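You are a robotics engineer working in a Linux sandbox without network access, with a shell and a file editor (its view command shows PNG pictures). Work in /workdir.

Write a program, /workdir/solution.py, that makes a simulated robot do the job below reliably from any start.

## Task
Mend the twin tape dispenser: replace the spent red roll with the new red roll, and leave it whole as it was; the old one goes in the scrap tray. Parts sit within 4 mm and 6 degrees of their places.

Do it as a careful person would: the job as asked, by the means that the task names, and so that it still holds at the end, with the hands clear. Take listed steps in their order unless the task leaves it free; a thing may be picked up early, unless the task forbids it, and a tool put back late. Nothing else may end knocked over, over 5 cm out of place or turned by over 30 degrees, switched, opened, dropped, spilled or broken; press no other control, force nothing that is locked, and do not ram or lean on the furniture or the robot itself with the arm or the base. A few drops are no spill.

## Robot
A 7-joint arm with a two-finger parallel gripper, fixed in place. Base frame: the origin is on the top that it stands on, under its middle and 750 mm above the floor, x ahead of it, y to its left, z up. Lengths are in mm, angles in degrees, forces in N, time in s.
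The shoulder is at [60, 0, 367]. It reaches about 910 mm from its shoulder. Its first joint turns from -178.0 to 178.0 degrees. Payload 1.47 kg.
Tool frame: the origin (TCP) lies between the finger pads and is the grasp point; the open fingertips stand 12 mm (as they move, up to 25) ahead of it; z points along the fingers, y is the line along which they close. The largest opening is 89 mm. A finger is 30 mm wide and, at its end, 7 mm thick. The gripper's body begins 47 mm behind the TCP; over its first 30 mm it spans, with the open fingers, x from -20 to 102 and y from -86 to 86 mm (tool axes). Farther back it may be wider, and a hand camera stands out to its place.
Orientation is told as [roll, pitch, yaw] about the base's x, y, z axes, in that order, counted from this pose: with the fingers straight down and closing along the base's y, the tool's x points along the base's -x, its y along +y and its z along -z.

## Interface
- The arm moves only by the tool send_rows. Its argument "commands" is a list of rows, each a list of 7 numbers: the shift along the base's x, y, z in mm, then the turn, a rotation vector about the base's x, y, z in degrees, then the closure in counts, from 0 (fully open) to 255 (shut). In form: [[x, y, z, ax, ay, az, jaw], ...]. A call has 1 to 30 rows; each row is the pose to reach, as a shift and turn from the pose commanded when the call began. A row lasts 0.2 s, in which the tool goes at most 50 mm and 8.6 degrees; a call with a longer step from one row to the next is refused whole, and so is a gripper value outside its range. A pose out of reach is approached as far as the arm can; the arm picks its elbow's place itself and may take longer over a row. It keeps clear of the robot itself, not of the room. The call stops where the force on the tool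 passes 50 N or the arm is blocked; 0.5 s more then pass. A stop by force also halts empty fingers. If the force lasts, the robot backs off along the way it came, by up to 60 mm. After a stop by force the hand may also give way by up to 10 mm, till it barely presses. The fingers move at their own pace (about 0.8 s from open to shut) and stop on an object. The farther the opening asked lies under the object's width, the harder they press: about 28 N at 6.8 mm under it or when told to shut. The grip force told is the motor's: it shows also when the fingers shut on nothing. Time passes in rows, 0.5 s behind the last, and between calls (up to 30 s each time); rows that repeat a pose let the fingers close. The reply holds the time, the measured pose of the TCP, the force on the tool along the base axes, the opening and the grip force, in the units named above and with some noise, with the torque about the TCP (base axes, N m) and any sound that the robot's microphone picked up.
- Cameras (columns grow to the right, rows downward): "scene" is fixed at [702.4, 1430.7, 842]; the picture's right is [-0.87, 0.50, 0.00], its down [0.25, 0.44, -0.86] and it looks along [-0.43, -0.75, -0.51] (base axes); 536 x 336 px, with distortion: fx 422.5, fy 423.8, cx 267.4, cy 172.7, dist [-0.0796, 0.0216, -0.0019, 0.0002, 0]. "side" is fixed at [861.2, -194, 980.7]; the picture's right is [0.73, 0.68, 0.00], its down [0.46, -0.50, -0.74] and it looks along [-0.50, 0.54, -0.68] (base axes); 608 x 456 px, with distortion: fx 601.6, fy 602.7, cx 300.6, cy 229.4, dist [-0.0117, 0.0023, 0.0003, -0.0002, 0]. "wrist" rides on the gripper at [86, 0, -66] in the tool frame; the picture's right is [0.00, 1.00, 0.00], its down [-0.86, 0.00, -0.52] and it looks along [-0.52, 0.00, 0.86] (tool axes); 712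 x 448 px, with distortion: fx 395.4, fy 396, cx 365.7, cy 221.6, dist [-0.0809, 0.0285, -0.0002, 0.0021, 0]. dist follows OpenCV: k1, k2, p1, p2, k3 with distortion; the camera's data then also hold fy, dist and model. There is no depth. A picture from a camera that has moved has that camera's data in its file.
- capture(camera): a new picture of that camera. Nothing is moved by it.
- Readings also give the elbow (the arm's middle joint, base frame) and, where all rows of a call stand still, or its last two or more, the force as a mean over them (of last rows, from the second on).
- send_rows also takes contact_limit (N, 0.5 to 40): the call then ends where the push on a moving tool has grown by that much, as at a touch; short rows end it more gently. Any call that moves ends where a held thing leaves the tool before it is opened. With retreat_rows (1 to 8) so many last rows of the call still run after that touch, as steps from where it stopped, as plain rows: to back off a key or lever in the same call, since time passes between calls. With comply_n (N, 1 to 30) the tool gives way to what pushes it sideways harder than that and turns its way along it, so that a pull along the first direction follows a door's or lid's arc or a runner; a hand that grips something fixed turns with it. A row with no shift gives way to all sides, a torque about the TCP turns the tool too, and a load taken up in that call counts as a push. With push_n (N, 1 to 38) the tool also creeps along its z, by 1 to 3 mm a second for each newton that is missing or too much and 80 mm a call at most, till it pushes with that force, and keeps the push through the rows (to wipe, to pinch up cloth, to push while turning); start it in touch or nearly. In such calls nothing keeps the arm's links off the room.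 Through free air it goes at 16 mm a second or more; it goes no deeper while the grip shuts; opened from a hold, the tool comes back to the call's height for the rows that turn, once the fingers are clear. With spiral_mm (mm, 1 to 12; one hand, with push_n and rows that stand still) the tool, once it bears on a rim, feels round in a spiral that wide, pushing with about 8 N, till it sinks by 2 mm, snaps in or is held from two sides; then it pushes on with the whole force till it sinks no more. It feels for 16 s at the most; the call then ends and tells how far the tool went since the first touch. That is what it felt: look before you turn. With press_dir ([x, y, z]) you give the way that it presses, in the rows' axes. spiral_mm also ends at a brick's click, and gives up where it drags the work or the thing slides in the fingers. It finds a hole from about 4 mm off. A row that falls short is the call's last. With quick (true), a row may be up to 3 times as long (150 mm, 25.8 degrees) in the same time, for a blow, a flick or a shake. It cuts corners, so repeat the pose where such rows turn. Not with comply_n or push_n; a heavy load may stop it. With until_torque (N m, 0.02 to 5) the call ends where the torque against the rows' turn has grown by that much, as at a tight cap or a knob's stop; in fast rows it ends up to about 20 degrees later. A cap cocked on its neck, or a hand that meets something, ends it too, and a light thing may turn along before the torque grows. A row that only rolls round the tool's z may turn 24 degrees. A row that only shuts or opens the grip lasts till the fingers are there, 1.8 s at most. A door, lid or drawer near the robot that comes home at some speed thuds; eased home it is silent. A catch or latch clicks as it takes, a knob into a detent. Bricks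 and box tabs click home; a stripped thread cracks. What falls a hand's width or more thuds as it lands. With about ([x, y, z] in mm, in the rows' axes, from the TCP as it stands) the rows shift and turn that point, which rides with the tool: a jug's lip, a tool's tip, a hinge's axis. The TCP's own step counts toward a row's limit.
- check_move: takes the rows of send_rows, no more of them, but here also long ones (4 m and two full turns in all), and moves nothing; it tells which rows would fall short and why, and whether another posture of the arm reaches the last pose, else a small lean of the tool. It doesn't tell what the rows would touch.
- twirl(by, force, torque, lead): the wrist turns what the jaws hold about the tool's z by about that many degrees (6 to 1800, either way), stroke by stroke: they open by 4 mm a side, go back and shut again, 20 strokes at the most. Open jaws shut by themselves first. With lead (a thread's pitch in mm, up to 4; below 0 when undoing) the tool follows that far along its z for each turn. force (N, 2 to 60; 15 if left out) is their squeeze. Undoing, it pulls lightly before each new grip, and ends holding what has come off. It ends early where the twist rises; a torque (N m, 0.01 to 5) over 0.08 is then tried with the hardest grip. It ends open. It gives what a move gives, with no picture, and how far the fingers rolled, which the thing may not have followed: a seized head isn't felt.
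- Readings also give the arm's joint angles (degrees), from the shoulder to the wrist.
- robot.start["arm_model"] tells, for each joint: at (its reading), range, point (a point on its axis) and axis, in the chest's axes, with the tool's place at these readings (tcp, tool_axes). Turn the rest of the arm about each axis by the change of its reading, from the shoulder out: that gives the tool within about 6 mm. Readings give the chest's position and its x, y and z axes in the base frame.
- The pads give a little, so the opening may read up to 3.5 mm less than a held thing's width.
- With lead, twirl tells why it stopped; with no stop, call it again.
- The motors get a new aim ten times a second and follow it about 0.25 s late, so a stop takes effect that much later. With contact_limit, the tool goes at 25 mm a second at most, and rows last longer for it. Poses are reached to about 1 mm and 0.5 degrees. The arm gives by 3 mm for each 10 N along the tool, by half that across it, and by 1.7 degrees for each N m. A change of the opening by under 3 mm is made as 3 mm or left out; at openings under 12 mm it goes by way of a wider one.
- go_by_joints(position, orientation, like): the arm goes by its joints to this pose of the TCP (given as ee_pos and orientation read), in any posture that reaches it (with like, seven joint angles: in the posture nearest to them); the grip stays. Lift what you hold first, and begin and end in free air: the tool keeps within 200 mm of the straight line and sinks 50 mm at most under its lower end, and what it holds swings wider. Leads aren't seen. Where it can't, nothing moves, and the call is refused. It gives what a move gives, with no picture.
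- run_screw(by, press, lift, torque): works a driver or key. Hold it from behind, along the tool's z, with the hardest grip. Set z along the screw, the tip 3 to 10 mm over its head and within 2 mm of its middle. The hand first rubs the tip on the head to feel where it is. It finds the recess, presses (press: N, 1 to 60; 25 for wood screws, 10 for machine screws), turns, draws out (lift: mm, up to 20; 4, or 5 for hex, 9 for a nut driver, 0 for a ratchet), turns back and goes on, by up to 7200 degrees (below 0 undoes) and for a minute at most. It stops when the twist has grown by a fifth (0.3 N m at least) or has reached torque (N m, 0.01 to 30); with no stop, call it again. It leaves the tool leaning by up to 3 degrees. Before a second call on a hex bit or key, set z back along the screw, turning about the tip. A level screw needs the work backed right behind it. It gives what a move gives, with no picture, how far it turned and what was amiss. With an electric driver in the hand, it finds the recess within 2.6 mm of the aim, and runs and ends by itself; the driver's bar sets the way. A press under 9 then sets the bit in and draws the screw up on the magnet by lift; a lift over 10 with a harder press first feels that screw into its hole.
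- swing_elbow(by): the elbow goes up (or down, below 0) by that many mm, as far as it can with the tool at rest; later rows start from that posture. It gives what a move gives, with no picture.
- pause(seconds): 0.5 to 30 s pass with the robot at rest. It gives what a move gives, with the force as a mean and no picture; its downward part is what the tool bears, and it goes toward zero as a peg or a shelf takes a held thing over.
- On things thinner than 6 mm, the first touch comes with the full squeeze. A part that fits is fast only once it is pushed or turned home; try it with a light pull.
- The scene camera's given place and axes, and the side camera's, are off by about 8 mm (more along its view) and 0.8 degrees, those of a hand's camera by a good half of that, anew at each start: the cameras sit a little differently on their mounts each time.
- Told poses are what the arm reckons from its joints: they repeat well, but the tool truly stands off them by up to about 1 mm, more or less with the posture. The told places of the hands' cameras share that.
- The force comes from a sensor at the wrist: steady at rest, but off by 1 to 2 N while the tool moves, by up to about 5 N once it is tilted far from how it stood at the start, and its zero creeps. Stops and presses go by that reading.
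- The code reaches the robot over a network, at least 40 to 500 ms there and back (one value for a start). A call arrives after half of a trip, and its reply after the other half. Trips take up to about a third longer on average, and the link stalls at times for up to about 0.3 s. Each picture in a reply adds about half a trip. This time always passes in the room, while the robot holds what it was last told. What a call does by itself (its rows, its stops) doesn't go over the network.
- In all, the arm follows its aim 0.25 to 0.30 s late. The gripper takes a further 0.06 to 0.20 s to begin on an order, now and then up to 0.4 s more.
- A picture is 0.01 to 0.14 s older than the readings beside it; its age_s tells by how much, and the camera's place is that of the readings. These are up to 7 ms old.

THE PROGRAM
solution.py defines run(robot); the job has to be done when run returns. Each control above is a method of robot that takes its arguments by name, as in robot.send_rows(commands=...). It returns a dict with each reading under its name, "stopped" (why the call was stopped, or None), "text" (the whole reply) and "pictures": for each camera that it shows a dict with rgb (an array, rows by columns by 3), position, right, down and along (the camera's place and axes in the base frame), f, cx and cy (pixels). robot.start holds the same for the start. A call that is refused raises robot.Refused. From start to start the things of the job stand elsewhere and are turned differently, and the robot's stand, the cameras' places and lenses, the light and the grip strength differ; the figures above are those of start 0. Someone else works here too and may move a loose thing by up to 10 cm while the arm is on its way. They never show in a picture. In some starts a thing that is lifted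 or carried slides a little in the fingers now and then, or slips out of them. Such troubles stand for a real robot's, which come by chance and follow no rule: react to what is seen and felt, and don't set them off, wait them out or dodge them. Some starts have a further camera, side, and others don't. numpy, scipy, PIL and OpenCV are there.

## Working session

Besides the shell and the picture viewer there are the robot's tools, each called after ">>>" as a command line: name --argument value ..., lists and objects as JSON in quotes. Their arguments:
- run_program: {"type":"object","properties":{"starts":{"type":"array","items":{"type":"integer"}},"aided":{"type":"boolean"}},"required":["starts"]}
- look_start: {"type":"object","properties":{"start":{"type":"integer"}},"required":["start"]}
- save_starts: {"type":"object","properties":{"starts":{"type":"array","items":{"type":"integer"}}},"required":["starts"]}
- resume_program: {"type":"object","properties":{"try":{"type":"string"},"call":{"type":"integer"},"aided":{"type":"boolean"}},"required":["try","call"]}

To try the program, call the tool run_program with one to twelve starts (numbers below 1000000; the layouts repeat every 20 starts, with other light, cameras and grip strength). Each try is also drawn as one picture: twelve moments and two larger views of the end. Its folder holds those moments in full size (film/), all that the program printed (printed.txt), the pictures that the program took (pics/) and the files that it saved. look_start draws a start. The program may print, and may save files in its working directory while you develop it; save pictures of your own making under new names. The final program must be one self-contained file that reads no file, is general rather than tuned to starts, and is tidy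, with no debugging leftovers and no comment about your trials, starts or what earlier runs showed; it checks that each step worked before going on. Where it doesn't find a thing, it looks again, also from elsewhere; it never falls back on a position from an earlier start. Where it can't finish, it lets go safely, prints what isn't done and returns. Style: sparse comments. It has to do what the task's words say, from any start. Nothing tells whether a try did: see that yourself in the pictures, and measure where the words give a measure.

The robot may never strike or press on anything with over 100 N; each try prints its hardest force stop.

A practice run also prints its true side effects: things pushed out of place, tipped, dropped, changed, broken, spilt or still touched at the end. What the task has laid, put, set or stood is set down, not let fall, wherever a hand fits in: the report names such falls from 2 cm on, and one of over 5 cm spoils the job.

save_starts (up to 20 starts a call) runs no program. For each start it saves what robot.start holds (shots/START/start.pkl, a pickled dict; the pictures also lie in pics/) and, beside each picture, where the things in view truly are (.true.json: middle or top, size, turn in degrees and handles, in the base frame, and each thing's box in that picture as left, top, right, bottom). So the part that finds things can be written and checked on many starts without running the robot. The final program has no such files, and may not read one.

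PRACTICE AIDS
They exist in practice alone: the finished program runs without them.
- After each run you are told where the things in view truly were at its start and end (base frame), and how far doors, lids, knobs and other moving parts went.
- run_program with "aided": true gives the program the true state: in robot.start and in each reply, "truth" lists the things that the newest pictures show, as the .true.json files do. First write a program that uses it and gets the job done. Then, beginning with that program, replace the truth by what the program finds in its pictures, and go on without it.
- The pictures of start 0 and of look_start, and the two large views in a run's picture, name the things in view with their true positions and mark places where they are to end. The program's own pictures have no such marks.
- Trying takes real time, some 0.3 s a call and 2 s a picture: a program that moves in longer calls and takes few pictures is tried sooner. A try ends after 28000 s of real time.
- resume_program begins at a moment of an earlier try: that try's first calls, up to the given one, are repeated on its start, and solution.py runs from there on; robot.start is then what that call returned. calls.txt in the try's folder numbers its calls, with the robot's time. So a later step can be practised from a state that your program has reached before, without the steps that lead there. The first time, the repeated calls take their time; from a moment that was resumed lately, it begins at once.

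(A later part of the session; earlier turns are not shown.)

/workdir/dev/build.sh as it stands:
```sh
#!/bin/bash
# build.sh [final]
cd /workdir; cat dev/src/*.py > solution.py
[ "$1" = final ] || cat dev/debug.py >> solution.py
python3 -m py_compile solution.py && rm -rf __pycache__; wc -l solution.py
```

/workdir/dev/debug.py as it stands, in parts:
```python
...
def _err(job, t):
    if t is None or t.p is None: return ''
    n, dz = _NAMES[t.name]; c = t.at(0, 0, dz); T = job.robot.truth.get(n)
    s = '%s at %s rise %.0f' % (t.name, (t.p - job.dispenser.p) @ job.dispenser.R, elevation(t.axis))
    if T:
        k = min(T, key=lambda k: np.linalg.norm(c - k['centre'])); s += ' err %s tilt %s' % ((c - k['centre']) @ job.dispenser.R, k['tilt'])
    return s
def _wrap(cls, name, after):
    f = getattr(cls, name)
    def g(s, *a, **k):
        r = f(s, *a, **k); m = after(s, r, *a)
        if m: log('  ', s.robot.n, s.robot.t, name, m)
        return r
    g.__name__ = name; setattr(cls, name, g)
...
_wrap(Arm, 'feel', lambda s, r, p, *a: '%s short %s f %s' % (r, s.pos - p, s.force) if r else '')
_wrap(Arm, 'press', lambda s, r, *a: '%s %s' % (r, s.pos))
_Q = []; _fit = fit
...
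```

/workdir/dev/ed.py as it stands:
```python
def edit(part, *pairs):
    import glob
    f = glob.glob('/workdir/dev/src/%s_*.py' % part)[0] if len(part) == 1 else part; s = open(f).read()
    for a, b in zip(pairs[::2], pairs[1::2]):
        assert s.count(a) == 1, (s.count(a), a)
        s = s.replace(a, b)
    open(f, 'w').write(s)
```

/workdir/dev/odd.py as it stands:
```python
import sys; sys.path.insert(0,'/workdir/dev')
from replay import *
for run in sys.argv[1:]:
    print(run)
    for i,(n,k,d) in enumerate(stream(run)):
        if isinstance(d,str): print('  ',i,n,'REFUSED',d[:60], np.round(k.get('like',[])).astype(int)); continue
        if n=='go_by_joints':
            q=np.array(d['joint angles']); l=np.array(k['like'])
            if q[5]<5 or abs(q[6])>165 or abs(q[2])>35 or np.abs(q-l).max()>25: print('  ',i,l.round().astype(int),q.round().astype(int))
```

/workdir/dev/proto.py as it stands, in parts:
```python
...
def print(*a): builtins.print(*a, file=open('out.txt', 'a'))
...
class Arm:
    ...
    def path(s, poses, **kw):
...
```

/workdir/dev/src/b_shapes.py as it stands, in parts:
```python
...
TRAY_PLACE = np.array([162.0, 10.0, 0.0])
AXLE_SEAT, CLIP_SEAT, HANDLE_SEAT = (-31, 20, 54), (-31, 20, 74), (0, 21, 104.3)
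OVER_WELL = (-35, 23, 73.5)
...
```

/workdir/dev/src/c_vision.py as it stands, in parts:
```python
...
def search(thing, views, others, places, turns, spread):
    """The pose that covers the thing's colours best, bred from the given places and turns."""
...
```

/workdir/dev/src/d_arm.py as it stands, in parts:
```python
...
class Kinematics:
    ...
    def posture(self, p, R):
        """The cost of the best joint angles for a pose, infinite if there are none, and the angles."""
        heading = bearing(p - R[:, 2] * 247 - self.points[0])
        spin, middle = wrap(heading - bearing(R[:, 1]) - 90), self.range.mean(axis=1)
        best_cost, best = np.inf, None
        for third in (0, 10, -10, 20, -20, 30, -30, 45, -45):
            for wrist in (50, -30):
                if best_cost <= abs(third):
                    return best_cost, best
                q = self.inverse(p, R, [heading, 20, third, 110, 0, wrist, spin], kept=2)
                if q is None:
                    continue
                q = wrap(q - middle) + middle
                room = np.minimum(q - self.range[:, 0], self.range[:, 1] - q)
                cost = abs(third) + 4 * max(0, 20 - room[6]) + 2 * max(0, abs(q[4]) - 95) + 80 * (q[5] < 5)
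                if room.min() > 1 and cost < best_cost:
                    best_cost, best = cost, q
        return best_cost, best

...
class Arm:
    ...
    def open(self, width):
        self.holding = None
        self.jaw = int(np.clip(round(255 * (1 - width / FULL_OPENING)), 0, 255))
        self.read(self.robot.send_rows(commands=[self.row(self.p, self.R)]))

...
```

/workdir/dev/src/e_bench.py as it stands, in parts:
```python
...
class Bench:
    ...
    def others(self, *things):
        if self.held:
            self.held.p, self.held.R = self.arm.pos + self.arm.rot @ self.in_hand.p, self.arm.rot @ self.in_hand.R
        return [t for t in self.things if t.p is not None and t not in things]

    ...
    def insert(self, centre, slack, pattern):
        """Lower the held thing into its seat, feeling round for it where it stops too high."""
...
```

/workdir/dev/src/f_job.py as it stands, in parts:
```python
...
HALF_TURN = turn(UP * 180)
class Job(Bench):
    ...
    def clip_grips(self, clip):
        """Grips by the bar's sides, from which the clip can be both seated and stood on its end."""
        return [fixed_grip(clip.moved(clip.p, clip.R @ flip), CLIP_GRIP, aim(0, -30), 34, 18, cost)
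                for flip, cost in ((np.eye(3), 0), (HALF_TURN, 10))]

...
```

>>> run_program --starts '[123,128,133,135]' --aided true

```text
start 123: the program ran to its end; ended at 508 s after 286 calls; force stops 0; side effects: none; picture: runs/036_start123/film.png
truly, at the start (base frame, mm): ribbed spool middle [441.0, -230.0, 54.0], turned -30.0 degrees; ribbed spool middle [379.0, -230.0, 54.0], turned -27.0 degrees; green roll middle [441.0, -230.0, 54.0], turned -30.0 degrees; spool clip middle [441.0, -230.0, 74.0], turned 0.0 degrees; red roll middle [296.0, -156.0, 20.0], turned 178.0 degrees; spool clip middle [379.0, -230.0, 74.0], turned 0.0 degrees; dust hood middle [410.0, -229.0, 77.0], turned 0.0 degrees; spent red roll middle [379.0, -230.0, 54.0], turned -27.0 degrees; scrap tray top [572.0, -240.0, 14.0], turned 0.0 degrees
truly, at the end (base frame, mm): ribbed spool middle [440.0, -229.0, 54.0], turned 82.0 degrees; ribbed spool middle [379.0, -229.0, 54.0], turned -89.0 degrees; green roll middle [440.0, -229.0, 54.0], turned 82.0 degrees; spool clip middle [441.0, -229.0, 74.0], turned 1.0 degrees; red roll middle [379.0, -229.0, 54.0], turned -89.0 degrees; spool clip middle [379.0, -230.0, 74.0], turned 0.0 degrees; dust hood middle [410.0, -229.0, 77.0], turned 1.0 degrees; spent red roll middle [573.0, -202.0, 24.0], turned 72.0 degrees; scrap tray top [573.0, -240.0, 14.0], turned 0.0 degrees; twin tape dispenser middle [410.0, -250.0, 37.0], turned 1.0 degrees; tape work board middle [430.0, -230.0, 5.0], turned 0.0 degrees; scrap tray middle [573.0, -240.0, 24.0], turned 0.0 degrees; tape spool middle [224.0, -52.0, 33.0], turned 28.0 degrees; nearly used-up tape roll middle [221.0, -52.0, 33.0], turned 16.0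 degrees; tape dispenser middle [224.0, -66.0, 22.0], turned 1.0 degrees; full tape roll middle [393.0, 17.0, 6.0], turned 0.0 degrees
truly, parts that move: top pedestal drawer slides from 0 (shut) to 405 (open) mm: 0 at the start, 0 to 0 on the way, 0 at the end; cable hatch flap turns from 0 (shut) to 100 (open) degrees: 37 at the start, 37 to 37 on the way, 37 at the end
The new red roll is in, clip and hood are back on, and the spent roll is in the tray.

start 128: the program ran to its end; ended at 484 s after 300 calls; force stops 0; side effects: none; picture: runs/036_start128/film.png
truly, at the start (base frame, mm): ribbed spool middle [391.0, 20.0, 54.0], turned -25.0 degrees; ribbed spool middle [329.0, 20.0, 54.0], turned -24.0 degrees; green roll middle [391.0, 20.0, 54.0], turned -25.0 degrees; spool clip middle [391.0, 20.0, 74.0], turned 0.0 degrees; red roll middle [263.0, 123.0, 17.0], turned 114.0 degrees; spool clip middle [329.0, 20.0, 74.0], turned 0.0 degrees; dust hood middle [360.0, 21.0, 77.0], turned 0.0 degrees; spent red roll middle [329.0, 20.0, 54.0], turned -24.0 degrees; scrap tray top [522.0, 10.0, 14.0], turned 0.0 degrees
truly, at the end (base frame, mm): ribbed spool middle [391.0, 21.0, 54.0], turned 89.0 degrees; ribbed spool middle [329.0, 21.0, 54.0], turned 90.0 degrees; green roll middle [391.0, 21.0, 54.0], turned 89.0 degrees; spool clip middle [391.0, 21.0, 74.0], turned 0.0 degrees; red roll middle [329.0, 21.0, 54.0], turned 90.0 degrees; spool clip middle [329.0, 20.0, 74.0], turned 0.0 degrees; dust hood middle [360.0, 21.0, 77.0], turned 0.0 degrees; spent red roll middle [522.0, 47.0, 24.0], turned 71.0 degrees; scrap tray top [522.0, 10.0, 14.0], turned 0.0 degrees; twin tape dispenser middle [360.0, 0.0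, 37.0], turned 0.0 degrees; tape work board middle [380.0, 20.0, 5.0], turned 0.0 degrees; scrap tray middle [522.0, 10.0, 24.0], turned 0.0 degrees; tape spool middle [174.0, 198.0, 33.0], turned 28.0 degrees; nearly used-up tape roll middle [171.0, 198.0, 33.0], turned 16.0 degrees; tape dispenser middle [174.0, 184.0, 22.0], turned 1.0 degrees; full tape roll middle [343.0, 267.0, 6.0], turned 0.0 degrees
truly, parts that move: top pedestal drawer slides from 0 (shut) to 405 (open) mm: 0 at the start, 0 to 0 on the way, 0 at the end; cable hatch flap turns from 0 (shut) to 100 (open) degrees: 37 at the start, 37 to 37 on the way, 37 at the end
seat_roll: a pose is out of reach
The new red roll is in, clip and hood are back on, and the spent roll is in the tray.

start 133: the program ran to its end; ended at 445 s after 294 calls; force stops 0; side effects: none; picture: runs/036_start133/film.png
truly, at the start (base frame, mm): green roll middle [230.0, 391.0, 54.0], turned 67.0 degrees; spool clip middle [230.0, 391.0, 74.0], turned 90.0 degrees; red roll middle [215.0, 168.0, 16.0], turned -87.0 degrees; spool clip middle [230.0, 329.0, 74.0], turned 90.0 degrees; dust hood middle [229.0, 360.0, 77.0], turned 90.0 degrees; spent red roll middle [230.0, 329.0, 54.0], turned 67.0 degrees; scrap tray top [240.0, 522.0, 14.0], turned 90.0 degrees; twin tape dispenser middle [250.0, 360.0, 37.0], turned 90.0 degrees; tape work board middle [230.0, 380.0, 5.0], turned 90.0 degrees; scrap tray middle [240.0, 522.0, 24.0], turned 90.0 degrees
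truly, at the end (base frame, mm): ribbed spool middle [230.0, 392.0, 54.0], turned 179.0 degrees; ribbed spool middle [229.0, 330.0, 54.0], turned 0.0 degrees; green roll middle [230.0, 392.0, 54.0], turned 179.0 degrees; spool clip middle [230.0, 392.0, 74.0], turned 90.0 degrees; red roll middle [229.0, 330.0, 54.0], turned -180.0 degrees; spool clip middle [230.0, 330.0, 74.0], turned 90.0 degrees; dust hood middle [229.0, 361.0, 77.0], turned 90.0 degrees; spent red roll middle [202.0, 524.0, 24.0], turned 161.0 degrees; scrap tray top [240.0, 523.0, 14.0], turned 90.0 degrees; twin tape dispenser middle [250.0, 360.0, 37.0], turned 90.0 degrees; tape work board middle [230.0, 380.0, 5.0], turned 90.0 degrees; scrap tray middle [240.0, 523.0, 24.0], turned 90.0 degrees; tape dispenser middle [66.0, 174.0, 22.0], turned 91.0 degrees; full tape roll middle [-17.0, 343.0, 6.0], turned 90.0 degrees; tape dispenser leaflet middle [-24.0, 596.0, 133.0], turned 87.0 degrees
truly, parts that move: top pedestal drawer slides from 0 (shut) to 405 (open) mm: 0 at the start, 0 to 0 on the way, 0 at the end; cable hatch flap turns from 0 (shut) to 100 (open) degrees: 37 at the start, 37 to 37 on the way, 37 at the end
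seat_roll: the part slipped out of the fingers
The new red roll is in, clip and hood are back on, and the spent roll is in the tray.

start 135: the program ran to its end; ended at 450 s after 292 calls; force stops 0; side effects: none; picture: runs/036_start135/film.png
truly, at the start (base frame, mm): green roll middle [230.0, 441.0, 54.0], turned 65.0 degrees; spool clip middle [230.0, 441.0, 74.0], turned 90.0 degrees; red roll middle [132.0, 435.0, 18.0], turned 38.0 degrees; spool clip middle [230.0, 379.0, 74.0], turned 90.0 degrees; dust hood middle [229.0, 410.0, 77.0], turned 90.0 degrees; spent red roll middle [230.0, 379.0, 54.0], turned 65.0 degrees; scrap tray top [240.0, 572.0, 14.0], turned 90.0 degrees; twin tape dispenser middle [250.0, 410.0, 37.0], turned 90.0 degrees; nearly used-up tape roll middle [51.0, 221.0, 33.0], turned 106.0 degrees; tape spool middle [51.0, 224.0, 33.0], turned 118.0 degrees; tape dispenser middle [66.0, 224.0, 22.0], turned 91.0 degrees; tape work board middle [230.0, 430.0, 5.0], turned 90.0 degrees
truly, at the end (base frame, mm): ribbed spool middle [229.0, 441.0, 54.0], turned 175.0 degrees; ribbed spool middle [229.0, 380.0, 54.0], turned 0.0 degrees; green roll middle [229.0, 441.0, 54.0], turned 175.0 degrees; spool clip middle [229.0, 441.0, 74.0], turned 90.0 degrees; red roll middle [229.0, 380.0, 54.0], turned -180.0 degrees; spool clip middle [230.0, 379.0, 74.0], turned 90.0 degrees; dust hood middle [229.0, 410.0, 77.0], turned 90.0 degrees; spent red roll middle [203.0, 574.0, 24.0], turned 160.0 degrees; scrap tray top [240.0, 573.0, 14.0], turned 90.0 degrees; twin tape dispenser middle [250.0, 410.0, 37.0], turned 90.0 degrees; tape work board middle [230.0, 431.0, 5.0], turned 90.0 degrees; scrap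 tray middle [240.0, 573.0, 24.0], turned 90.0 degrees; tape spool middle [51.0, 224.0, 33.0], turned 118.0 degrees; nearly used-up tape roll middle [51.0, 221.0, 33.0], turned 106.0 degrees; tape dispenser middle [66.0, 224.0, 22.0], turned 91.0 degrees; full tape roll middle [-17.0, 393.0, 6.0], turned 90.0 degrees
truly, parts that move: top pedestal drawer slides from 0 (shut) to 405 (open) mm: 0 at the start, 0 to 0 on the way, 0 at the end; cable hatch flap turns from 0 (shut) to 100 (open) degrees: 37 at the start, 37 to 37 on the way, 37 at the end
The new red roll is in, clip and hood are back on, and the spent roll is in the tray.
```

```bash
cd /workdir; mkdir -p dev/keep; cp -r dev/src dev/keep/src_036; cat > dev/sum.py <<'E'
"""sum.py RUNPREFIX [err] : anomalies in out.txt"""
import sys, glob, re, numpy as np
lim = float(sys.argv[2]) if len(sys.argv) > 2 else 2.6
for f in sorted(glob.glob('/workdir/runs/%s*/out.txt' % sys.argv[1])):
    print('==', f.split('/')[-2]); step = ''; feels = 0; prev = None
    for l in open(f):
        l = l.rstrip(); show = False
        if re.match(r'[A-Z_]+ \d', l): step = l.split()[0]; continue
        m = re.search(r'err \[([^\]]*)\]', l)
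        if m and np.abs(np.array(m.group(1).split(), float)).max() > (lim if step != 'SURVEY_BENCH' else 8): show = True
        if '!!' in l or 'False' in l or 'stopped' in l or 'out of' in l: show = True
        if ' feel ' in l and prev and ' feel ' in prev: show = True
        if 'spot True' in l and ' clip ' not in l and ' hood ' not in l:
            t = re.search(r'rise (-?\d+) .*tilt (\d+)', l)
            if t:
                a, b = 90 - abs(int(t.group(1))), int(t.group(2)); b = min(b, 180 - b)
                if abs(a - b) > 6 or 8 < b < 82: show = True
        h = re.search(r'(take|check_hold) \[([^\]]*)\]', l)
        if h:
            v = np.array(h.group(2).split(), float)
            if h.group(1) == 'take': v0 = v
            elif np.linalg.norm(v - v0) > 3: show = True; l += ' SLID %s' % (v - v0).round(1)
        if show: print(' ', step[:9].lower(), re.sub(r'\s+', ' ', l)[:210])
        prev = l
E
python3 dev/sum.py 036; python3 dev/odd.py 036_start123 036_start128 036_start133 036_start135
```

```text
== 036_start123
  park_hood  41 58.9 check_hold [-0.2 -0. 23. ] hood at [275.1 61.6 92. ] rise 90 err [-0.6 0. -0.3] tilt 0 [0.52, 0.52, 0.52] SLID [0. 0. 5.]
  fit_spool  139 236.6 spot True spool at [162.8 47. 38. ] rise 90 err [-0.5 0.3 -0. ] tilt 172 [0.99, 1.0, 0.87, 0.88]
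== 036_start128
  survey_be  21 26.9 spot True new roll at [-97.3 121.8 16.1] rise 75 err [-0.4 -0.6 -0.9] tilt 16 [1.0, 0.64, 0.96, 0.96]
  survey_be  26 34.4 spot True new roll at [-97.1 121.7 16.6] rise 74 err [-0.2 -0.7 -0.4] tilt 16 [0.96, 0.96, 0.97, 0.96]
  fit_spool  115 185.6 spot True new roll at [-95.7 122.2 16.6] rise 74 err [-0.1 -0.7 -0.4] tilt 16 [0.74, 0.75, 0.95, 0.95]
  seat_roll  180 283.4 ["out of reach, approached as far as the arm can: row 1 (row 1: the arm would meet the robot's body; short by 4.0 mm and 0.0 degrees"] [-0.3, 0.6, -1.3]
  seat_roll !! TROUBLE 180 283.4 a pose is out of reach ['seat_roll', 'bring_to_stand', 'stand_in_tray', 'take', 'shift', 'move', 'halt']
  refit_hoo  279 453.9 feel True short [0.2 0.5 7.6] f [-0.6 0.7 0.5]
  refit_hoo  282 457.5 feel True short [ 0. -0.4 7.9] f [-0.4 0.4 0.4]
  refit_hoo  285 461.2 feel True short [-0.2 0.5 7.1] f [-1. 0.8 -0.4]
  refit_hoo  288 465.2 feel True short [ 0.6 -0.6 4.5] f [0.7 0.6 1.1]
== 036_start133
  survey_be  22 27.1 spot True new roll at [-191.8 35.6 15.9] rise 76 err [ 0.6 0.7 -0.1] tilt 14 [1.0, 0.69, 0.96, 0.95]
  survey_be  26 30.8 spot True new roll at [-192.1 34.9 15.8] rise 76 err [ 0.3 -0. -0.2] tilt 14 [0.96, 0.95, 0.98, 0.99]
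  fit_spool  116 171.1 spot True new roll at [-192.8 34.8 15.6] rise 76 err [-0.1 0.2 -0.4] tilt 14 [0.87, 0.81, 0.97, 0.97]
  fit_spool  139 204.9 spot True spool at [165.1 45.6 38. ] rise 90 err [ 0.8 -0.6 0. ] tilt 173 [1.0, 1.0, 0.99, 0.94]
  seat_roll  204 303.2 ['stopped in row 3: the held thing left the tool; the commanded pose is now the measured one'] [0.2, 0.3, 0.1]
  seat_roll !! TROUBLE 204 303.2 the part slipped out of the fingers ['seat_roll', 'shift', 'move', 'read', 'halt']
== 036_start135
  survey_be  22 27.2 spot True new roll at [ 26.4 118.4 17.2] rise -72 err [ 1.3 0.7 -0.8] tilt 19 [1.0, 0.71, 0.99, 0.99]
  survey_be  26 32.5 spot True new roll at [ 25.3 117.4 17.6] rise -71 err [ 0.3 -0.2 -0.4] tilt 19 [0.99, 0.99, 0.95, 0.94]
  fit_spool  117 176.3 spot True new roll at [ 25.9 117.6 17.4] rise -72 err [ 0.1 0.4 -0.6] tilt 19 [0.58, 0.35, 0.91, 0.91]
  refit_hoo  274 422.7 feel True short [0.7 0.5 7.7] f [ 0. -0.2 0.1]
  refit_hoo  277 426.3 feel True short [0. 0.3 4.6] f [-0.1 -0.4 -0.1]
036_start123
   221 [ -3  68 -45  53  43  73 156] [ -3  67 -44  53  42  72 156]
036_start128
   24 go_by_joints REFUSED it found no way there; nothing moved [  5 -45  45 180  45  45  95]
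   176 go_by_joints REFUSED it found no way there; nothing moved [ -41   -5    0  176   87   57 -169]
   182 [ 13 -41 -60 173 -23  33 -40] [ 13 -41 -60 173 -24  32 -40]
   190 [ -49   42   45  117  -10   87 -152] [ -49   42   45  118   -9   87 -152]
036_start133
   230 [ 87  67 -45  54  43  72 155] [ 86  66 -42  54  41  72 156]
   232 [ 95  65 -45  58  43  71 160] [ 93  64 -42  59  40  70 161]
036_start135
```

```bash
cd /workdir; for s in 034_start106 036_start123 036_start128 036_start133 036_start135; do echo $s; sed -n '/REFIT_HOOD/,$p' runs/$s/out.txt | grep -v 'choose\|STEP\|cpu\|REFIT' | sed 's/  */ /g' | cut -c1-130; done
```

```text
034_start106
 269 398.2 check_dispenser True rise 90 err [ 0. -0.6 -0. ] tilt 0 [0.99]
 273 402.2 spot True hood at [276.4 58.9 62.3] rise 90 err [-0.8 -1.9 0. ] tilt 0 [0.57, 0.84, 0.0, 0.73]
 280 413.8 take [-0.2 -0. 18.7] hood at [276.7 58.8 62.3] rise 90 err [-0.5 -2. 0. ] tilt 0 w 10.0 [1.0]
 283 417.5 check_hold [-0.2 0. 18.5] hood at [ -0.1 20.7 170.3] rise 90 err [-0.1 -0.9 0. ] tilt 0 [0.36, 0.36, 0.36]
 283 417.5 check_dispenser True rise 90 err [-0. -0.6 0. ] tilt 0 [1.0]
 286 427.2 feel True short [-0.2 -0.1 4.3] f [-0.1 -0.1 0.1]
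 292 436.3 ['heard: snap'] [-6.1, 0.1, 20.2]
 293 437.2 press True [408.7 -29. 122.7]
036_start123
 256 449.9 check_dispenser True rise 90 err [ 0.7 -0.2 0. ] tilt 0 [0.99]
 260 455.2 spot True hood at [276.7 59. 62.3] rise 90 err [-0.1 0.3 0. ] tilt 0 [0.8, 0.41, 0.82, 0.76]
 267 469.0 take [-0.1 0. 18.1] hood at [276.6 58.7 62.3] rise 90 err [-0.2 -0.1 -0. ] tilt 0 w 9.9 [1.0]
 270 473.3 check_hold [-0.1 0. 18.4] hood at [ -0.5 20.8 170.2] rise 90 err [ 0.1 0.5 -0.1] tilt 0 [0.36, 0.36, 0.36]
 270 473.3 check_dispenser True rise 90 err [ 0.8 -0.2 0. ] tilt 0 [1.0]
 273 484.2 feel True short [ 0.2 -0.2 3.7] f [-0.6 -0.1 0.8]
 282 501.2 ['heard: snap'] [-5.5, 3.7, 27.5]
 283 502.4 press True [ 409.3 -228.4 122.6]
036_start128
 259 417.7 check_dispenser True rise 90 err [-0.2 0.7 -0. ] tilt 0 [0.99]
 263 423.4 spot True hood at [276.6 61.4 62.3] rise 90 err [0.2 0.2 0. ] tilt 0 [0.78, 0.44, 0.84, 0.7]
 270 436.2 take [-0.2 0. 18. ] hood at [276.7 61.4 62.3] rise 90 err [ 0.2 0.2 -0. ] tilt 0 w 9.9 [0.97]
 273 440.2 check_hold [-0.2 0. 18.2] hood at [ -0.5 21.1 170.5] rise 90 err [ 0.2 -0.2 0.2] tilt 0 [0.36, 0.36, 0.32]
 273 440.2 check_dispenser True rise 90 err [-0.4 0.5 -0. ] tilt 0 [0.98]
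 276 450.1 feel True short [0.4 0.5 7.7] f [-0.4 0.8 0.2]
 279 453.9 feel True short [0.2 0.5 7.6] f [-0.6 0.7 0.5]
 282 457.5 feel True short [ 0. -0.4 7.9] f [-0.4 0.4 0.4]
 285 461.2 feel True short [-0.2 0.5 7.1] f [-1. 0.8 -0.4]
 288 465.2 feel True short [ 0.6 -0.6 4.5] f [0.7 0.6 1.1]
 296 478.2 ['heard: snap'] [-5.1, -1.9, 29.0]
 297 479.2 press True [359.3 21. 122.6]
036_start133
 268 402.8 check_dispenser True .] rise 90 err [0.7 0.9 0. ] tilt 0 [0.99]
 272 408.4 spot True hood at [275.4 62.7 62.3] rise 90 err [0. 0.5 0. ] tilt 0 [0.99, 0.79, 0.81, 0.8]
 279 418.2 take [-0.4 -0. 18. ] hood at [275.6 62.5 62.3] rise 90 err [ 0.3 0.3 -0. ] tilt 0 w 10.1 [1.0]
 282 422.3 check_hold [-0.4 0. 17.8] hood at [ -0.7 20.7 170.4] rise 90 err [-0. -0.5 0.1] tilt 0 [0.4, 0.4, 0.4]
 282 422.3 check_dispenser True .] rise 90 err [0.9 0.5 0. ] tilt 0 [1.0]
 285 432.0 feel True short [ 0.3 -0.3 4.5] f [0.9 0.2 0.1]
 290 439.7 ['heard: snap'] [-0.9, -5.6, 17.5]
 291 440.6 press True [229.7 360.7 122.2]
036_start135
 254 388.0 check_dispenser True .] rise 90 err [0.1 0.7 0. ] tilt 0 [0.98]
 258 392.4 spot True hood at [276.2 60.4 62.3] rise 90 err [-0. -0.5 0. ] tilt 0 [0.5, 0.0, 0.84, 0.73]
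 265 405.9 take [-0.6 -0. 18.5] hood at [276.3 60.2 62.3] rise 90 err [ 0.1 -0.7 -0. ] tilt 0 w 10.0 [1.0]
 268 409.9 check_hold [-0.6 0. 18.6] hood at [ -0.9 20.8 170.2] rise 90 err [-0.1 -0.5 -0.1] tilt 0 [0.36, 0.36, 0.36]
 268 409.9 check_dispenser True rise 90 err [ 0.3 0.9 -0. ] tilt 0 [1.0]
 271 419.2 feel True short [-0.3 0.4 7.7] f [-0.4 -0.3 0.4]
 274 422.7 feel True short [0.7 0.5 7.7] f [ 0. -0.2 0.1]
 277 426.3 feel True short [0. 0.3 4.6] f [-0.1 -0.4 -0.1]
 288 444.1 ['heard: snap'] [-3.1, -6.5, 31.9]
 289 445.0 press True [230. 408.8 123.3]
```

```bash
cd /workdir; cat > /tmp/e.py <<'E'
import sys; sys.path.insert(0,'dev')
from ed import edit
edit('b','(0, 21, 104.3)','(0, 20.7, 104.3)')
edit('d','''                cost = abs(third) + 4 * max(0, 20 - room[6]) + 2 * max(0, abs(q[4]) - 95) + 80 * (q[5] < 5)
''','''                cost = (abs(third) + 4 * max(0, 20 - room[6]) + 2 * max(0, abs(q[4]) - 95)
                        + 5 * max(0, q[3] - 165) + 80 * (q[5] < 5))
''')
edit('f','''                for flip, cost in ((np.eye(3), 0), (HALF_TURN, 10))]''','''                for flip, cost in ((np.eye(3), 0), (HALF_TURN, 100 * (clip in self.seats)))]''')
edit('/workdir/dev/debug.py','''_wrap(Arm, 'press', lambda s, r, *a: '%s %s' % (r, s.pos))''','''_wrap(Arm, 'press', lambda s, r, *a: (JOB.others(), '%s %s' % (r, _err(JOB, JOB.held).split(' err')[0]))[1])''')
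E
python3 /tmp/e.py; dev/build.sh
```

```text
1453 solution.py
```

>>> run_program --starts '[141,142,144,145,147,149,150,151,152,154]' --aided true

```text
start 141: the program ran to its end; ended at 566 s after 338 calls; force stops 0; side effects: none; picture: runs/037_start141/film.png
truly, at the start (base frame, mm): green roll middle [130.0, 391.0, 54.0], turned 63.0 degrees; spool clip middle [130.0, 391.0, 74.0], turned 90.0 degrees; red roll middle [168.0, 230.0, 20.0], turned 78.0 degrees; spool clip middle [130.0, 329.0, 74.0], turned 90.0 degrees; dust hood middle [129.0, 360.0, 77.0], turned 90.0 degrees; spent red roll middle [130.0, 329.0, 54.0], turned 66.0 degrees; scrap tray top [140.0, 522.0, 14.0], turned 90.0 degrees; twin tape dispenser middle [150.0, 360.0, 37.0], turned 90.0 degrees; tape work board middle [130.0, 380.0, 5.0], turned 90.0 degrees; scrap tray middle [140.0, 522.0, 24.0], turned 90.0 degrees; tape dispenser middle [-34.0, 174.0, 22.0], turned 91.0 degrees
truly, at the end (base frame, mm): ribbed spool middle [130.0, 391.0, 54.0], turned 179.0 degrees; ribbed spool middle [129.0, 330.0, 54.0], turned 0.0 degrees; green roll middle [130.0, 391.0, 54.0], turned 179.0 degrees; spool clip middle [130.0, 391.0, 74.0], turned 90.0 degrees; red roll middle [129.0, 330.0, 54.0], turned -180.0 degrees; spool clip middle [130.0, 329.0, 74.0], turned 90.0 degrees; dust hood middle [129.0, 360.0, 77.0], turned 90.0 degrees; spent red roll middle [100.0, 521.0, 24.0], turned 160.0 degrees; scrap tray top [140.0, 522.0, 14.0], turned 90.0 degrees; twin tape dispenser middle [150.0, 360.0, 37.0], turned 90.0 degrees; tape work board middle [130.0, 381.0, 5.0], turned 90.0 degrees; scrap tray middle [140.0, 522.0, 24.0], turned 90.0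 degrees; tape dispenser middle [-34.0, 174.0, 22.0], turned 91.0 degrees; full tape roll middle [-117.0, 343.0, 6.0], turned 90.0 degrees
truly, parts that move: top pedestal drawer slides from 0 (shut) to 405 (open) mm: 0 at the start, 0 to 0 on the way, 0 at the end
refit_hood: the hood does not go in
The new red roll is in, clip and hood are back on, and the spent roll is in the tray.

start 142: the program ran to its end; ended at 641 s after 405 calls; force stops 0; side effects: none; picture: runs/037_start142/film.png
truly, at the start (base frame, mm): ribbed spool middle [230.0, 329.0, 54.0], turned 67.0 degrees; green roll middle [230.0, 391.0, 54.0], turned 67.0 degrees; spool clip middle [230.0, 391.0, 74.0], turned 90.0 degrees; red roll middle [231.0, 171.0, 16.0], turned 74.0 degrees; spool clip middle [230.0, 329.0, 74.0], turned 90.0 degrees; dust hood middle [229.0, 360.0, 77.0], turned 90.0 degrees; spent red roll middle [230.0, 329.0, 54.0], turned 67.0 degrees; scrap tray top [240.0, 522.0, 14.0], turned 90.0 degrees; twin tape dispenser middle [250.0, 360.0, 37.0], turned 90.0 degrees
truly, at the end (base frame, mm): ribbed spool middle [230.0, 391.0, 54.0], turned 177.0 degrees; ribbed spool middle [230.0, 329.0, 54.0], turned 0.0 degrees; green roll middle [230.0, 391.0, 54.0], turned 177.0 degrees; spool clip middle [230.0, 391.0, 74.0], turned 90.0 degrees; red roll middle [230.0, 329.0, 54.0], turned -180.0 degrees; spool clip middle [230.0, 329.0, 74.0], turned 90.0 degrees; dust hood middle [229.0, 360.0, 77.0], turned 90.0 degrees; spent red roll middle [202.0, 522.0, 24.0], turned 162.0 degrees; scrap tray top [240.0, 522.0, 14.0], turned 90.0 degrees; twin tape dispenser middle [250.0, 360.0, 37.0], turned 90.0 degrees; tape work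 board middle [230.0, 380.0, 5.0], turned 90.0 degrees; scrap tray middle [240.0, 522.0, 24.0], turned 90.0 degrees; tape dispenser middle [66.0, 174.0, 22.0], turned 91.0 degrees; full tape roll middle [-17.0, 343.0, 6.0], turned 90.0 degrees
truly, parts that move: top pedestal drawer slides from 0 (shut) to 405 (open) mm: 0 at the start, 0 to 0 on the way, 0 at the end; cable hatch flap turns from 0 (shut) to 100 (open) degrees: 37 at the start, 37 to 37 on the way, 37 at the end
free_spool: the spent roll does not come off the spool
fit_spool: the spool does not go in
fit_spool: the spool does not go in
The new red roll is in, clip and hood are back on, and the spent roll is in the tray.

start 144: the program ran to its end; ended at 483 s after 287 calls; force stops 0; side effects: none; picture: runs/037_start144/film.png
truly, at the start (base frame, mm): ribbed spool middle [230.0, 441.0, 54.0], turned 65.0 degrees; ribbed spool middle [230.0, 379.0, 54.0], turned 66.0 degrees; green roll middle [230.0, 441.0, 54.0], turned 65.0 degrees; spool clip middle [230.0, 441.0, 74.0], turned 90.0 degrees; red roll middle [132.0, 370.0, 18.0], turned 4.0 degrees; spool clip middle [230.0, 379.0, 74.0], turned 90.0 degrees; dust hood middle [229.0, 410.0, 77.0], turned 90.0 degrees; spent red roll middle [230.0, 379.0, 54.0], turned 66.0 degrees; scrap tray top [240.0, 572.0, 14.0], turned 90.0 degrees; twin tape dispenser middle [250.0, 410.0, 37.0], turned 90.0 degrees; tape work board middle [230.0, 430.0, 5.0], turned 90.0 degrees; tape spool middle [52.0, 224.0, 33.0], turned 118.0 degrees; nearly used-up tape roll middle [52.0, 221.0, 33.0], turned 106.0 degrees; scrap tray middle [240.0, 572.0, 24.0], turned 90.0 degrees; tape dispenser middle [66.0, 224.0, 22.0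], turned 91.0 degrees; full tape roll middle [-17.0, 393.0, 6.0], turned 90.0 degrees
truly, at the end (base frame, mm): ribbed spool middle [230.0, 441.0, 54.0], turned 176.0 degrees; ribbed spool middle [230.0, 379.0, 54.0], turned 0.0 degrees; green roll middle [230.0, 441.0, 54.0], turned 176.0 degrees; spool clip middle [230.0, 441.0, 74.0], turned 90.0 degrees; red roll middle [230.0, 379.0, 54.0], turned -180.0 degrees; spool clip middle [230.0, 379.0, 74.0], turned 90.0 degrees; dust hood middle [229.0, 410.0, 77.0], turned 90.0 degrees; spent red roll middle [202.0, 573.0, 24.0], turned 162.0 degrees; scrap tray top [240.0, 572.0, 14.0], turned 90.0 degrees; twin tape dispenser middle [250.0, 410.0, 37.0], turned 90.0 degrees; tape work board middle [230.0, 430.0, 5.0], turned 90.0 degrees; scrap tray middle [240.0, 572.0, 24.0], turned 90.0 degrees; tape spool middle [52.0, 224.0, 33.0], turned 118.0 degrees; nearly used-up tape roll middle [52.0, 221.0, 33.0], turned 106.0 degrees; tape dispenser middle [66.0, 224.0, 22.0], turned 91.0 degrees; full tape roll middle [-17.0, 393.0, 6.0], turned 90.0 degrees
truly, parts that move: top pedestal drawer slides from 0 (shut) to 405 (open) mm: 0 at the start, 0 to 0 on the way, 0 at the end
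The new red roll is in, clip and hood are back on, and the spent roll is in the tray.

start 145: the program ran to its end; ended at 414 s after 292 calls; force stops 0; side effects: none; picture: runs/037_start145/film.png
truly, at the start (base frame, mm): ribbed spool middle [180.0, 391.0, 54.0], turned 64.0 degrees; ribbed spool middle [180.0, 329.0, 54.0], turned 67.0 degrees; green roll middle [180.0, 391.0, 54.0], turned 64.0 degrees; spool clip middle [180.0, 391.0, 74.0], turned 90.0 degrees; red roll middle [260.0, 212.0, 20.0], turned -135.0 degrees; spool clip middle [180.0, 329.0, 74.0], turned 90.0 degrees; dust hood middle [179.0, 360.0, 77.0], turned 90.0 degrees; spent red roll middle [180.0, 329.0, 54.0], turned 67.0 degrees; scrap tray top [190.0, 522.0, 14.0], turned 90.0 degrees; twin tape dispenser middle [200.0, 360.0, 37.0], turned 90.0 degrees; tape work board middle [180.0, 380.0, 5.0], turned 90.0 degrees; tape dispenser middle [16.0, 174.0, 22.0], turned 91.0 degrees
truly, at the end (base frame, mm): ribbed spool middle [180.0, 392.0, 54.0], turned 177.0 degrees; ribbed spool middle [180.0, 329.0, 54.0], turned 0.0 degrees; green roll middle [180.0, 392.0, 54.0], turned 177.0 degrees; spool clip middle [180.0, 392.0, 74.0], turned 90.0 degrees; red roll middle [180.0, 329.0, 54.0], turned 0.0 degrees; spool clip middle [180.0, 330.0, 74.0], turned 90.0 degrees; dust hood middle [179.0, 361.0, 77.0], turned 90.0 degrees; spent red roll middle [152.0, 523.0, 24.0], turned 161.0 degrees; scrap tray top [190.0, 523.0, 14.0], turned 90.0 degrees; twin tape dispenser middle [200.0, 361.0, 37.0], turned 90.0 degrees; tape work board middle [180.0, 380.0, 5.0], turned 90.0 degrees; scrap tray middle [190.0, 523.0, 24.0], turned 90.0 degrees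; tape dispenser middle [16.0, 174.0, 22.0], turned 91.0 degrees; full tape roll middle [-67.0, 343.0, 6.0], turned 90.0 degrees; tape dispenser leaflet middle [-52.0, 637.0, 133.0], turned 90.0 degrees
truly, parts that move: top pedestal drawer slides from 0 (shut) to 405 (open) mm: 0 at the start, 0 to 0 on the way, 0 at the end
The new red roll is in, clip and hood are back on, and the spent roll is in the tray.

start 147: the program ran to its end; ended at 317 s after 218 calls; force stops 0; side effects: none; picture: runs/037_start147/film.png
truly, at the start (base frame, mm): ribbed spool middle [180.0, 391.0, 54.0], turned 64.0 degrees; ribbed spool middle [180.0, 329.0, 54.0], turned 67.0 degrees; green roll middle [180.0, 391.0, 54.0], turned 64.0 degrees; spool clip middle [180.0, 391.0, 74.0], turned 90.0 degrees; red roll middle [260.0, 216.0, 20.0], turned 72.0 degrees; spool clip middle [180.0, 329.0, 74.0], turned 90.0 degrees; dust hood middle [179.0, 360.0, 77.0], turned 90.0 degrees; spent red roll middle [180.0, 329.0, 54.0], turned 67.0 degrees; scrap tray top [190.0, 522.0, 14.0], turned 90.0 degrees; tape dispenser leaflet middle [-87.0, 620.0, 133.0], turned 89.0 degrees; full tape roll middle [-67.0, 343.0, 6.0], turned 90.0 degrees; twin tape dispenser middle [200.0, 360.0, 37.0], turned 90.0 degrees; tape work board middle [180.0, 380.0, 5.0], turned 90.0 degrees; scrap tray middle [190.0, 522.0, 24.0], turned 90.0 degrees; tape dispenser middle [16.0, 174.0, 22.0], turned 91.0 degrees
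truly, at the end (base frame, mm): ribbed spool middle [179.0, 390.0, 54.0], turned 178.0 degrees; ribbed spool middle [232.0, 522.0, 27.0], turned 131.0 degrees; green roll middle [179.0, 390.0, 54.0], turned 178.0 degrees; spool clip middle [179.0, 390.0, 74.0], turned 90.0 degrees; red roll middle [177.0, 322.0, 74.0], turned 85.0 degrees; spool clip middle [260.0, 657.0, 25.0], turned -64.0 degrees; dust hood middle [137.0, 635.0, 35.0], turned 180.0 degrees; spent red roll middle [151.0, 515.0, 24.0], turned 159.0 degrees; scrap tray top [190.0, 522.0, 14.0], turned 90.0 degrees; scrap tray middle [190.0, 522.0, 24.0], turned 90.0 degrees; twin tape dispenser middle [199.0, 359.0, 37.0], turned 90.0 degrees; tape work board middle [180.0, 380.0, 5.0], turned 90.0 degrees; tape dispenser leaflet middle [-87.0, 620.0, 133.0], turned 89.0 degrees; full tape roll middle [-67.0, 343.0, 6.0], turned 90.0 degrees; top pedestal drawer middle [135.0, 645.0, -246.0], slid to 0.0 (shut 0.0, open 405.0)
truly, parts that move: top pedestal drawer slides from 0 (shut) to 405 (open) mm: 0 at the start, 0 to 0 on the way, 0 at the end; cable hatch flap turns from 0 (shut) to 100 (open) degrees: 37 at the start, 37 to 37 on the way, 37 at the end
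fit_spool: the spool does not go in
fit_spool: there is no room to take the spool
fit_spool: there is no room to take the spool
fit_spool: there is no room to take the spool
fit_spool: there is no room to take the spool
fit_spool: there is no room to take the spool
Stopped, since there is no room to take the spool. Not done: click the new roll onto the spool; seat the new roll; put the clip back; leave the spent roll in the tray; put the hood back; bring the hand clear.

start 149: the program ran to its end; ended at 491 s after 284 calls; force stops 0; side effects: none; picture: runs/037_start149/film.png
truly, at the start (base frame, mm): green roll middle [180.0, 391.0, 54.0], turned 64.0 degrees; spool clip middle [180.0, 391.0, 74.0], turned 90.0 degrees; red roll middle [267.0, 223.0, 20.0], turned 152.0 degrees; spool clip middle [180.0, 329.0, 74.0], turned 90.0 degrees; dust hood middle [179.0, 360.0, 77.0], turned 90.0 degrees; spent red roll middle [180.0, 329.0, 54.0], turned 67.0 degrees; scrap tray top [190.0, 522.0, 14.0], turned 90.0 degrees; twin tape dispenser middle [200.0, 360.0, 37.0], turned 90.0 degrees; tape work board middle [180.0, 380.0, 5.0], turned 90.0 degrees
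truly, at the end (base frame, mm): ribbed spool middle [180.0, 392.0, 54.0], turned 179.0 degrees; ribbed spool middle [180.0, 331.0, 54.0], turned 0.0 degrees; green roll middle [180.0, 392.0, 54.0], turned 179.0 degrees; spool clip middle [180.0, 392.0, 74.0], turned 90.0 degrees; red roll middle [180.0, 331.0, 54.0], turned 0.0 degrees; spool clip middle [180.0, 330.0, 74.0], turned 90.0 degrees; dust hood middle [179.0, 361.0, 77.0], turned 90.0 degrees; spent red roll middle [152.0, 524.0, 24.0], turned 160.0 degrees; scrap tray top [190.0, 523.0, 14.0], turned 90.0 degrees; twin tape dispenser middle [200.0, 361.0, 37.0], turned 90.0 degrees; tape work board middle [180.0, 381.0, 5.0], turned 90.0 degrees; scrap tray middle [190.0, 523.0, 24.0], turned 90.0 degrees; tape dispenser middle [16.0, 174.0, 22.0], turned 91.0 degrees; full tape roll middle [-67.0, 343.0, 6.0], turned 90.0 degrees; tape dispenser leaflet middle [-102.0, 641.0, 133.0], turned 94.0 degrees
truly, parts that move: top pedestal drawer slides from 0 (shut) to 405 (open) mm: 0 at the start, 0 to 0 on the way, 0 at the end; cable hatch flap turns from 0 (shut) to 100 (open) degrees: 37 at the start, 37 to 37 on the way, 37 at the end
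The new red roll is in, clip and hood are back on, and the spent roll is in the tray.

start 150: the program ran to its end; ended at 566 s after 346 calls; force stops 0; side effects: none; picture: runs/037_start150/film.png
truly, at the start (base frame, mm): green roll middle [180.0, 441.0, 54.0], turned 65.0 degrees; spool clip middle [180.0, 441.0, 74.0], turned 90.0 degrees; red roll middle [82.0, 345.0, 18.0], turned 80.0 degrees; spool clip middle [180.0, 379.0, 74.0], turned 90.0 degrees; dust hood middle [179.0, 410.0, 77.0], turned 90.0 degrees; spent red roll middle [180.0, 379.0, 54.0], turned 66.0 degrees; scrap tray top [190.0, 572.0, 14.0], turned 90.0 degrees; twin tape dispenser middle [200.0, 410.0, 37.0], turned 90.0 degrees; tape work board middle [180.0, 430.0, 5.0], turned 90.0 degrees; scrap tray middle [190.0, 572.0, 24.0], turned 90.0 degrees
truly, at the end (base frame, mm): ribbed spool middle [179.0, 440.0, 54.0], turned -180.0 degrees; ribbed spool middle [179.0, 378.0, 54.0], turned -179.0 degrees; green roll middle [179.0, 440.0, 54.0], turned -180.0 degrees; spool clip middle [179.0, 440.0, 74.0], turned 91.0 degrees; red roll middle [179.0, 378.0, 54.0], turned -179.0 degrees; spool clip middle [180.0, 378.0, 74.0], turned 91.0 degrees; dust hood middle [178.0, 409.0, 77.0], turned 91.0 degrees; spent red roll middle [152.0, 572.0, 24.0], turned 162.0 degrees; scrap tray top [190.0, 572.0, 14.0], turned 90.0 degrees; twin tape dispenser middle [199.0, 409.0, 37.0], turned 91.0 degrees; tape work board middle [180.0, 430.0, 5.0], turned 90.0 degrees; scrap tray middle [190.0, 572.0, 24.0], turned 90.0 degrees; tape spool middle [1.0, 224.0, 33.0], turned 118.0 degrees; nearly used-up tape roll middle [1.0, 221.0, 33.0], turned 106.0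 degrees; tape dispenser middle [16.0, 224.0, 22.0], turned 91.0 degrees; full tape roll middle [-67.0, 393.0, 6.0], turned 90.0 degrees
truly, parts that move: top pedestal drawer slides from 0 (shut) to 405 (open) mm: 0 at the start, 0 to 0 on the way, 0 at the end; cable hatch flap turns from 0 (shut) to 100 (open) degrees: 37 at the start, 37 to 37 on the way, 37 at the end
free_spool: the part slipped out of the fingers
free_spool: stopped in row 1: the held thing left the tool; the commanded pose is now the measured one
free_spool: there is something in the way in the tray
fit_spool: the spool does not click into the new roll
The new red roll is in, clip and hood are back on, and the spent roll is in the tray.

start 151: the program ran to its end; ended at 456 s after 294 calls; force stops 0; side effects: none; picture: runs/037_start151/film.png
truly, at the start (base frame, mm): ribbed spool middle [230.0, 441.0, 54.0], turned 63.0 degrees; ribbed spool middle [230.0, 379.0, 54.0], turned 66.0 degrees; green roll middle [230.0, 441.0, 54.0], turned 63.0 degrees; spool clip middle [230.0, 441.0, 74.0], turned 90.0 degrees; red roll middle [260.0, 284.0, 20.0], turned 103.0 degrees; spool clip middle [230.0, 379.0, 74.0], turned 90.0 degrees; dust hood middle [229.0, 410.0, 77.0], turned 90.0 degrees; spent red roll middle [230.0, 379.0, 54.0], turned 66.0 degrees; scrap tray top [240.0, 572.0, 14.0], turned 90.0 degrees; twin tape dispenser middle [250.0, 410.0, 37.0], turned 90.0 degrees; tape work board middle [230.0, 430.0, 5.0], turned 90.0 degrees; scrap tray middle [240.0, 572.0, 24.0], turned 90.0 degrees; tape spool middle [51.0, 224.0, 33.0], turned 118.0 degrees; nearly used-up tape roll middle [51.0, 221.0, 33.0], turned 106.0 degrees; tape dispenser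 middle [66.0, 224.0, 22.0], turned 91.0 degrees; full tape roll middle [-17.0, 393.0, 6.0], turned 90.0 degrees
truly, at the end (base frame, mm): ribbed spool middle [229.0, 440.0, 54.0], turned 179.0 degrees; ribbed spool middle [230.0, 378.0, 54.0], turned 1.0 degrees; green roll middle [229.0, 440.0, 54.0], turned 179.0 degrees; spool clip middle [229.0, 440.0, 74.0], turned 91.0 degrees; red roll middle [230.0, 378.0, 54.0], turned -179.0 degrees; spool clip middle [230.0, 378.0, 74.0], turned 91.0 degrees; dust hood middle [228.0, 409.0, 77.0], turned 91.0 degrees; spent red roll middle [201.0, 572.0, 24.0], turned 161.0 degrees; scrap tray top [240.0, 573.0, 14.0], turned 90.0 degrees; twin tape dispenser middle [249.0, 410.0, 37.0], turned 91.0 degrees; tape work board middle [230.0, 431.0, 5.0], turned 90.0 degrees; scrap tray middle [240.0, 573.0, 24.0], turned 90.0 degrees; tape spool middle [51.0, 224.0, 33.0], turned 118.0 degrees; nearly used-up tape roll middle [51.0, 221.0, 33.0], turned 106.0 degrees; tape dispenser middle [66.0, 224.0, 22.0], turned 91.0 degrees; full tape roll middle [-17.0, 393.0, 6.0], turned 90.0 degrees
truly, parts that move: top pedestal drawer slides from 0 (shut) to 405 (open) mm: 0 at the start, 0 to 0 on the way, 0 at the end; cable hatch flap turns from 0 (shut) to 100 (open) degrees: 37 at the start, 37 to 37 on the way, 37 at the end
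The new red roll is in, clip and hood are back on, and the spent roll is in the tray.

start 152: the program ran to its end; ended at 469 s after 278 calls; force stops 0; side effects: none; picture: runs/037_start152/film.png
truly, at the start (base frame, mm): ribbed spool middle [230.0, 441.0, 54.0], turned 67.0 degrees; ribbed spool middle [230.0, 379.0, 54.0], turned 68.0 degrees; green roll middle [230.0, 441.0, 54.0], turned 67.0 degrees; spool clip middle [230.0, 441.0, 74.0], turned 90.0 degrees; red roll middle [267.0, 220.0, 16.0], turned 86.0 degrees; spool clip middle [230.0, 379.0, 74.0], turned 90.0 degrees; dust hood middle [229.0, 410.0, 77.0], turned 90.0 degrees; spent red roll middle [230.0, 379.0, 54.0], turned 68.0 degrees; scrap tray top [240.0, 572.0, 14.0], turned 90.0 degrees; full tape roll middle [-17.0, 393.0, 6.0], turned 90.0 degrees; full tape end middle [-25.0, 372.0, 6.0], turned -118.0 degrees; tape dispenser leaflet middle [-34.0, 691.0, 133.0], turned 95.0 degrees; tape spool middle [52.0, 224.0, 33.0], turned 118.0 degrees; nearly used-up tape roll middle [52.0, 221.0, 33.0], turned 106.0 degrees; twin tape dispenser middle [250.0, 410.0, 37.0], turned 90.0 degrees; tape work board middle [230.0, 430.0, 5.0], turned 90.0 degrees
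truly, at the end (base frame, mm): ribbed spool middle [230.0, 442.0, 54.0], turned 178.0 degrees; ribbed spool middle [229.0, 380.0, 54.0], turned -1.0 degrees; green roll middle [230.0, 442.0, 54.0], turned 178.0 degrees; spool clip middle [230.0, 442.0, 74.0], turned 89.0 degrees; red roll middle [229.0, 380.0, 54.0], turned 179.0 degrees; spool clip middle [229.0, 380.0, 74.0], turned 89.0 degrees; dust hood middle [228.0, 411.0, 77.0], turned 89.0 degrees; spent red roll middle [203.0, 573.0, 24.0], turned 160.0 degrees; scrap tray top [240.0, 572.0, 14.0], turned 90.0 degrees; twin tape dispenser middle [249.0, 411.0, 37.0], turned 89.0 degrees; tape work board middle [230.0, 430.0, 5.0], turned 90.0 degrees; scrap tray middle [240.0, 572.0, 24.0], turned 90.0 degrees; tape spool middle [52.0, 224.0, 33.0], turned 118.0 degrees; nearly used-up tape roll middle [52.0, 221.0, 33.0], turned 106.0 degrees; tape dispenser middle [66.0, 224.0, 22.0], turned 91.0 degrees; full tape roll middle [-17.0, 393.0, 6.0], turned 90.0 degrees
truly, parts that move: top pedestal drawer slides from 0 (shut) to 405 (open) mm: 0 at the start, 0 to 0 on the way, 0 at the end; cable hatch flap turns from 0 (shut) to 100 (open) degrees: 37 at the start, 37 to 37 on the way, 37 at the end
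The new red roll is in, clip and hood are back on, and the spent roll is in the tray.

start 154: the program ran to its end; ended at 469 s after 281 calls; force stops 0; side effects: none; picture: runs/037_start154/film.png
truly, at the start (base frame, mm): ribbed spool middle [230.0, 441.0, 54.0], turned 63.0 degrees; ribbed spool middle [230.0, 379.0, 54.0], turned 66.0 degrees; green roll middle [230.0, 441.0, 54.0], turned 63.0 degrees; spool clip middle [230.0, 441.0, 74.0], turned 90.0 degrees; red roll middle [264.0, 238.0, 20.0], turned -2.0 degrees; spool clip middle [230.0, 379.0, 74.0], turned 90.0 degrees; dust hood middle [229.0, 410.0, 77.0], turned 90.0 degrees; spent red roll middle [230.0, 379.0, 54.0], turned 66.0 degrees; scrap tray top [240.0, 572.0, 14.0], turned 90.0 degrees; tape spool middle [51.0, 224.0, 33.0], turned 118.0 degrees; nearly used-up tape roll middle [51.0, 221.0, 33.0], turned 106.0 degrees; full tape roll middle [-17.0, 393.0, 6.0], turned 90.0 degrees; tape dispenser middle [66.0, 224.0, 22.0], turned 91.0 degrees; twin tape dispenser middle [250.0, 410.0, 37.0], turned 90.0 degrees; tape work board middle [230.0, 430.0, 5.0], turned 90.0 degrees; tape dispenser leaflet middle [11.0, 686.0, 133.0], turned 89.0 degrees
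truly, at the end (base frame, mm): ribbed spool middle [230.0, 441.0, 54.0], turned 176.0 degrees; ribbed spool middle [230.0, 380.0, 54.0], turned 0.0 degrees; green roll middle [230.0, 441.0, 54.0], turned 176.0 degrees; spool clip middle [230.0, 441.0, 74.0], turned 90.0 degrees; red roll middle [230.0, 380.0, 54.0], turned 180.0 degrees; spool clip middle [230.0, 379.0, 74.0], turned 90.0 degrees; dust hood middle [229.0, 410.0, 77.0], turned 90.0 degrees; spent red roll middle [201.0, 572.0, 24.0], turned 161.0 degrees; scrap tray top [240.0, 573.0, 14.0], turned 90.0 degrees; twin tape dispenser middle [250.0, 411.0, 37.0], turned 90.0 degrees; tape work board middle [230.0, 431.0, 5.0], turned 90.0 degrees; scrap tray middle [240.0, 573.0, 24.0], turned 90.0 degrees; tape spool middle [51.0, 224.0, 33.0], turned 118.0 degrees; nearly used-up tape roll middle [51.0, 221.0, 33.0], turned 106.0 degrees; tape dispenser middle [66.0, 224.0, 22.0], turned 91.0 degrees; full tape roll middle [-17.0, 393.0, 6.0], turned 90.0 degrees
truly, parts that move: top pedestal drawer slides from 0 (shut) to 405 (open) mm: 0 at the start, 0 to 0 on the way, 0 at the end
The new red roll is in, clip and hood are back on, and the spent roll is in the tray.
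```

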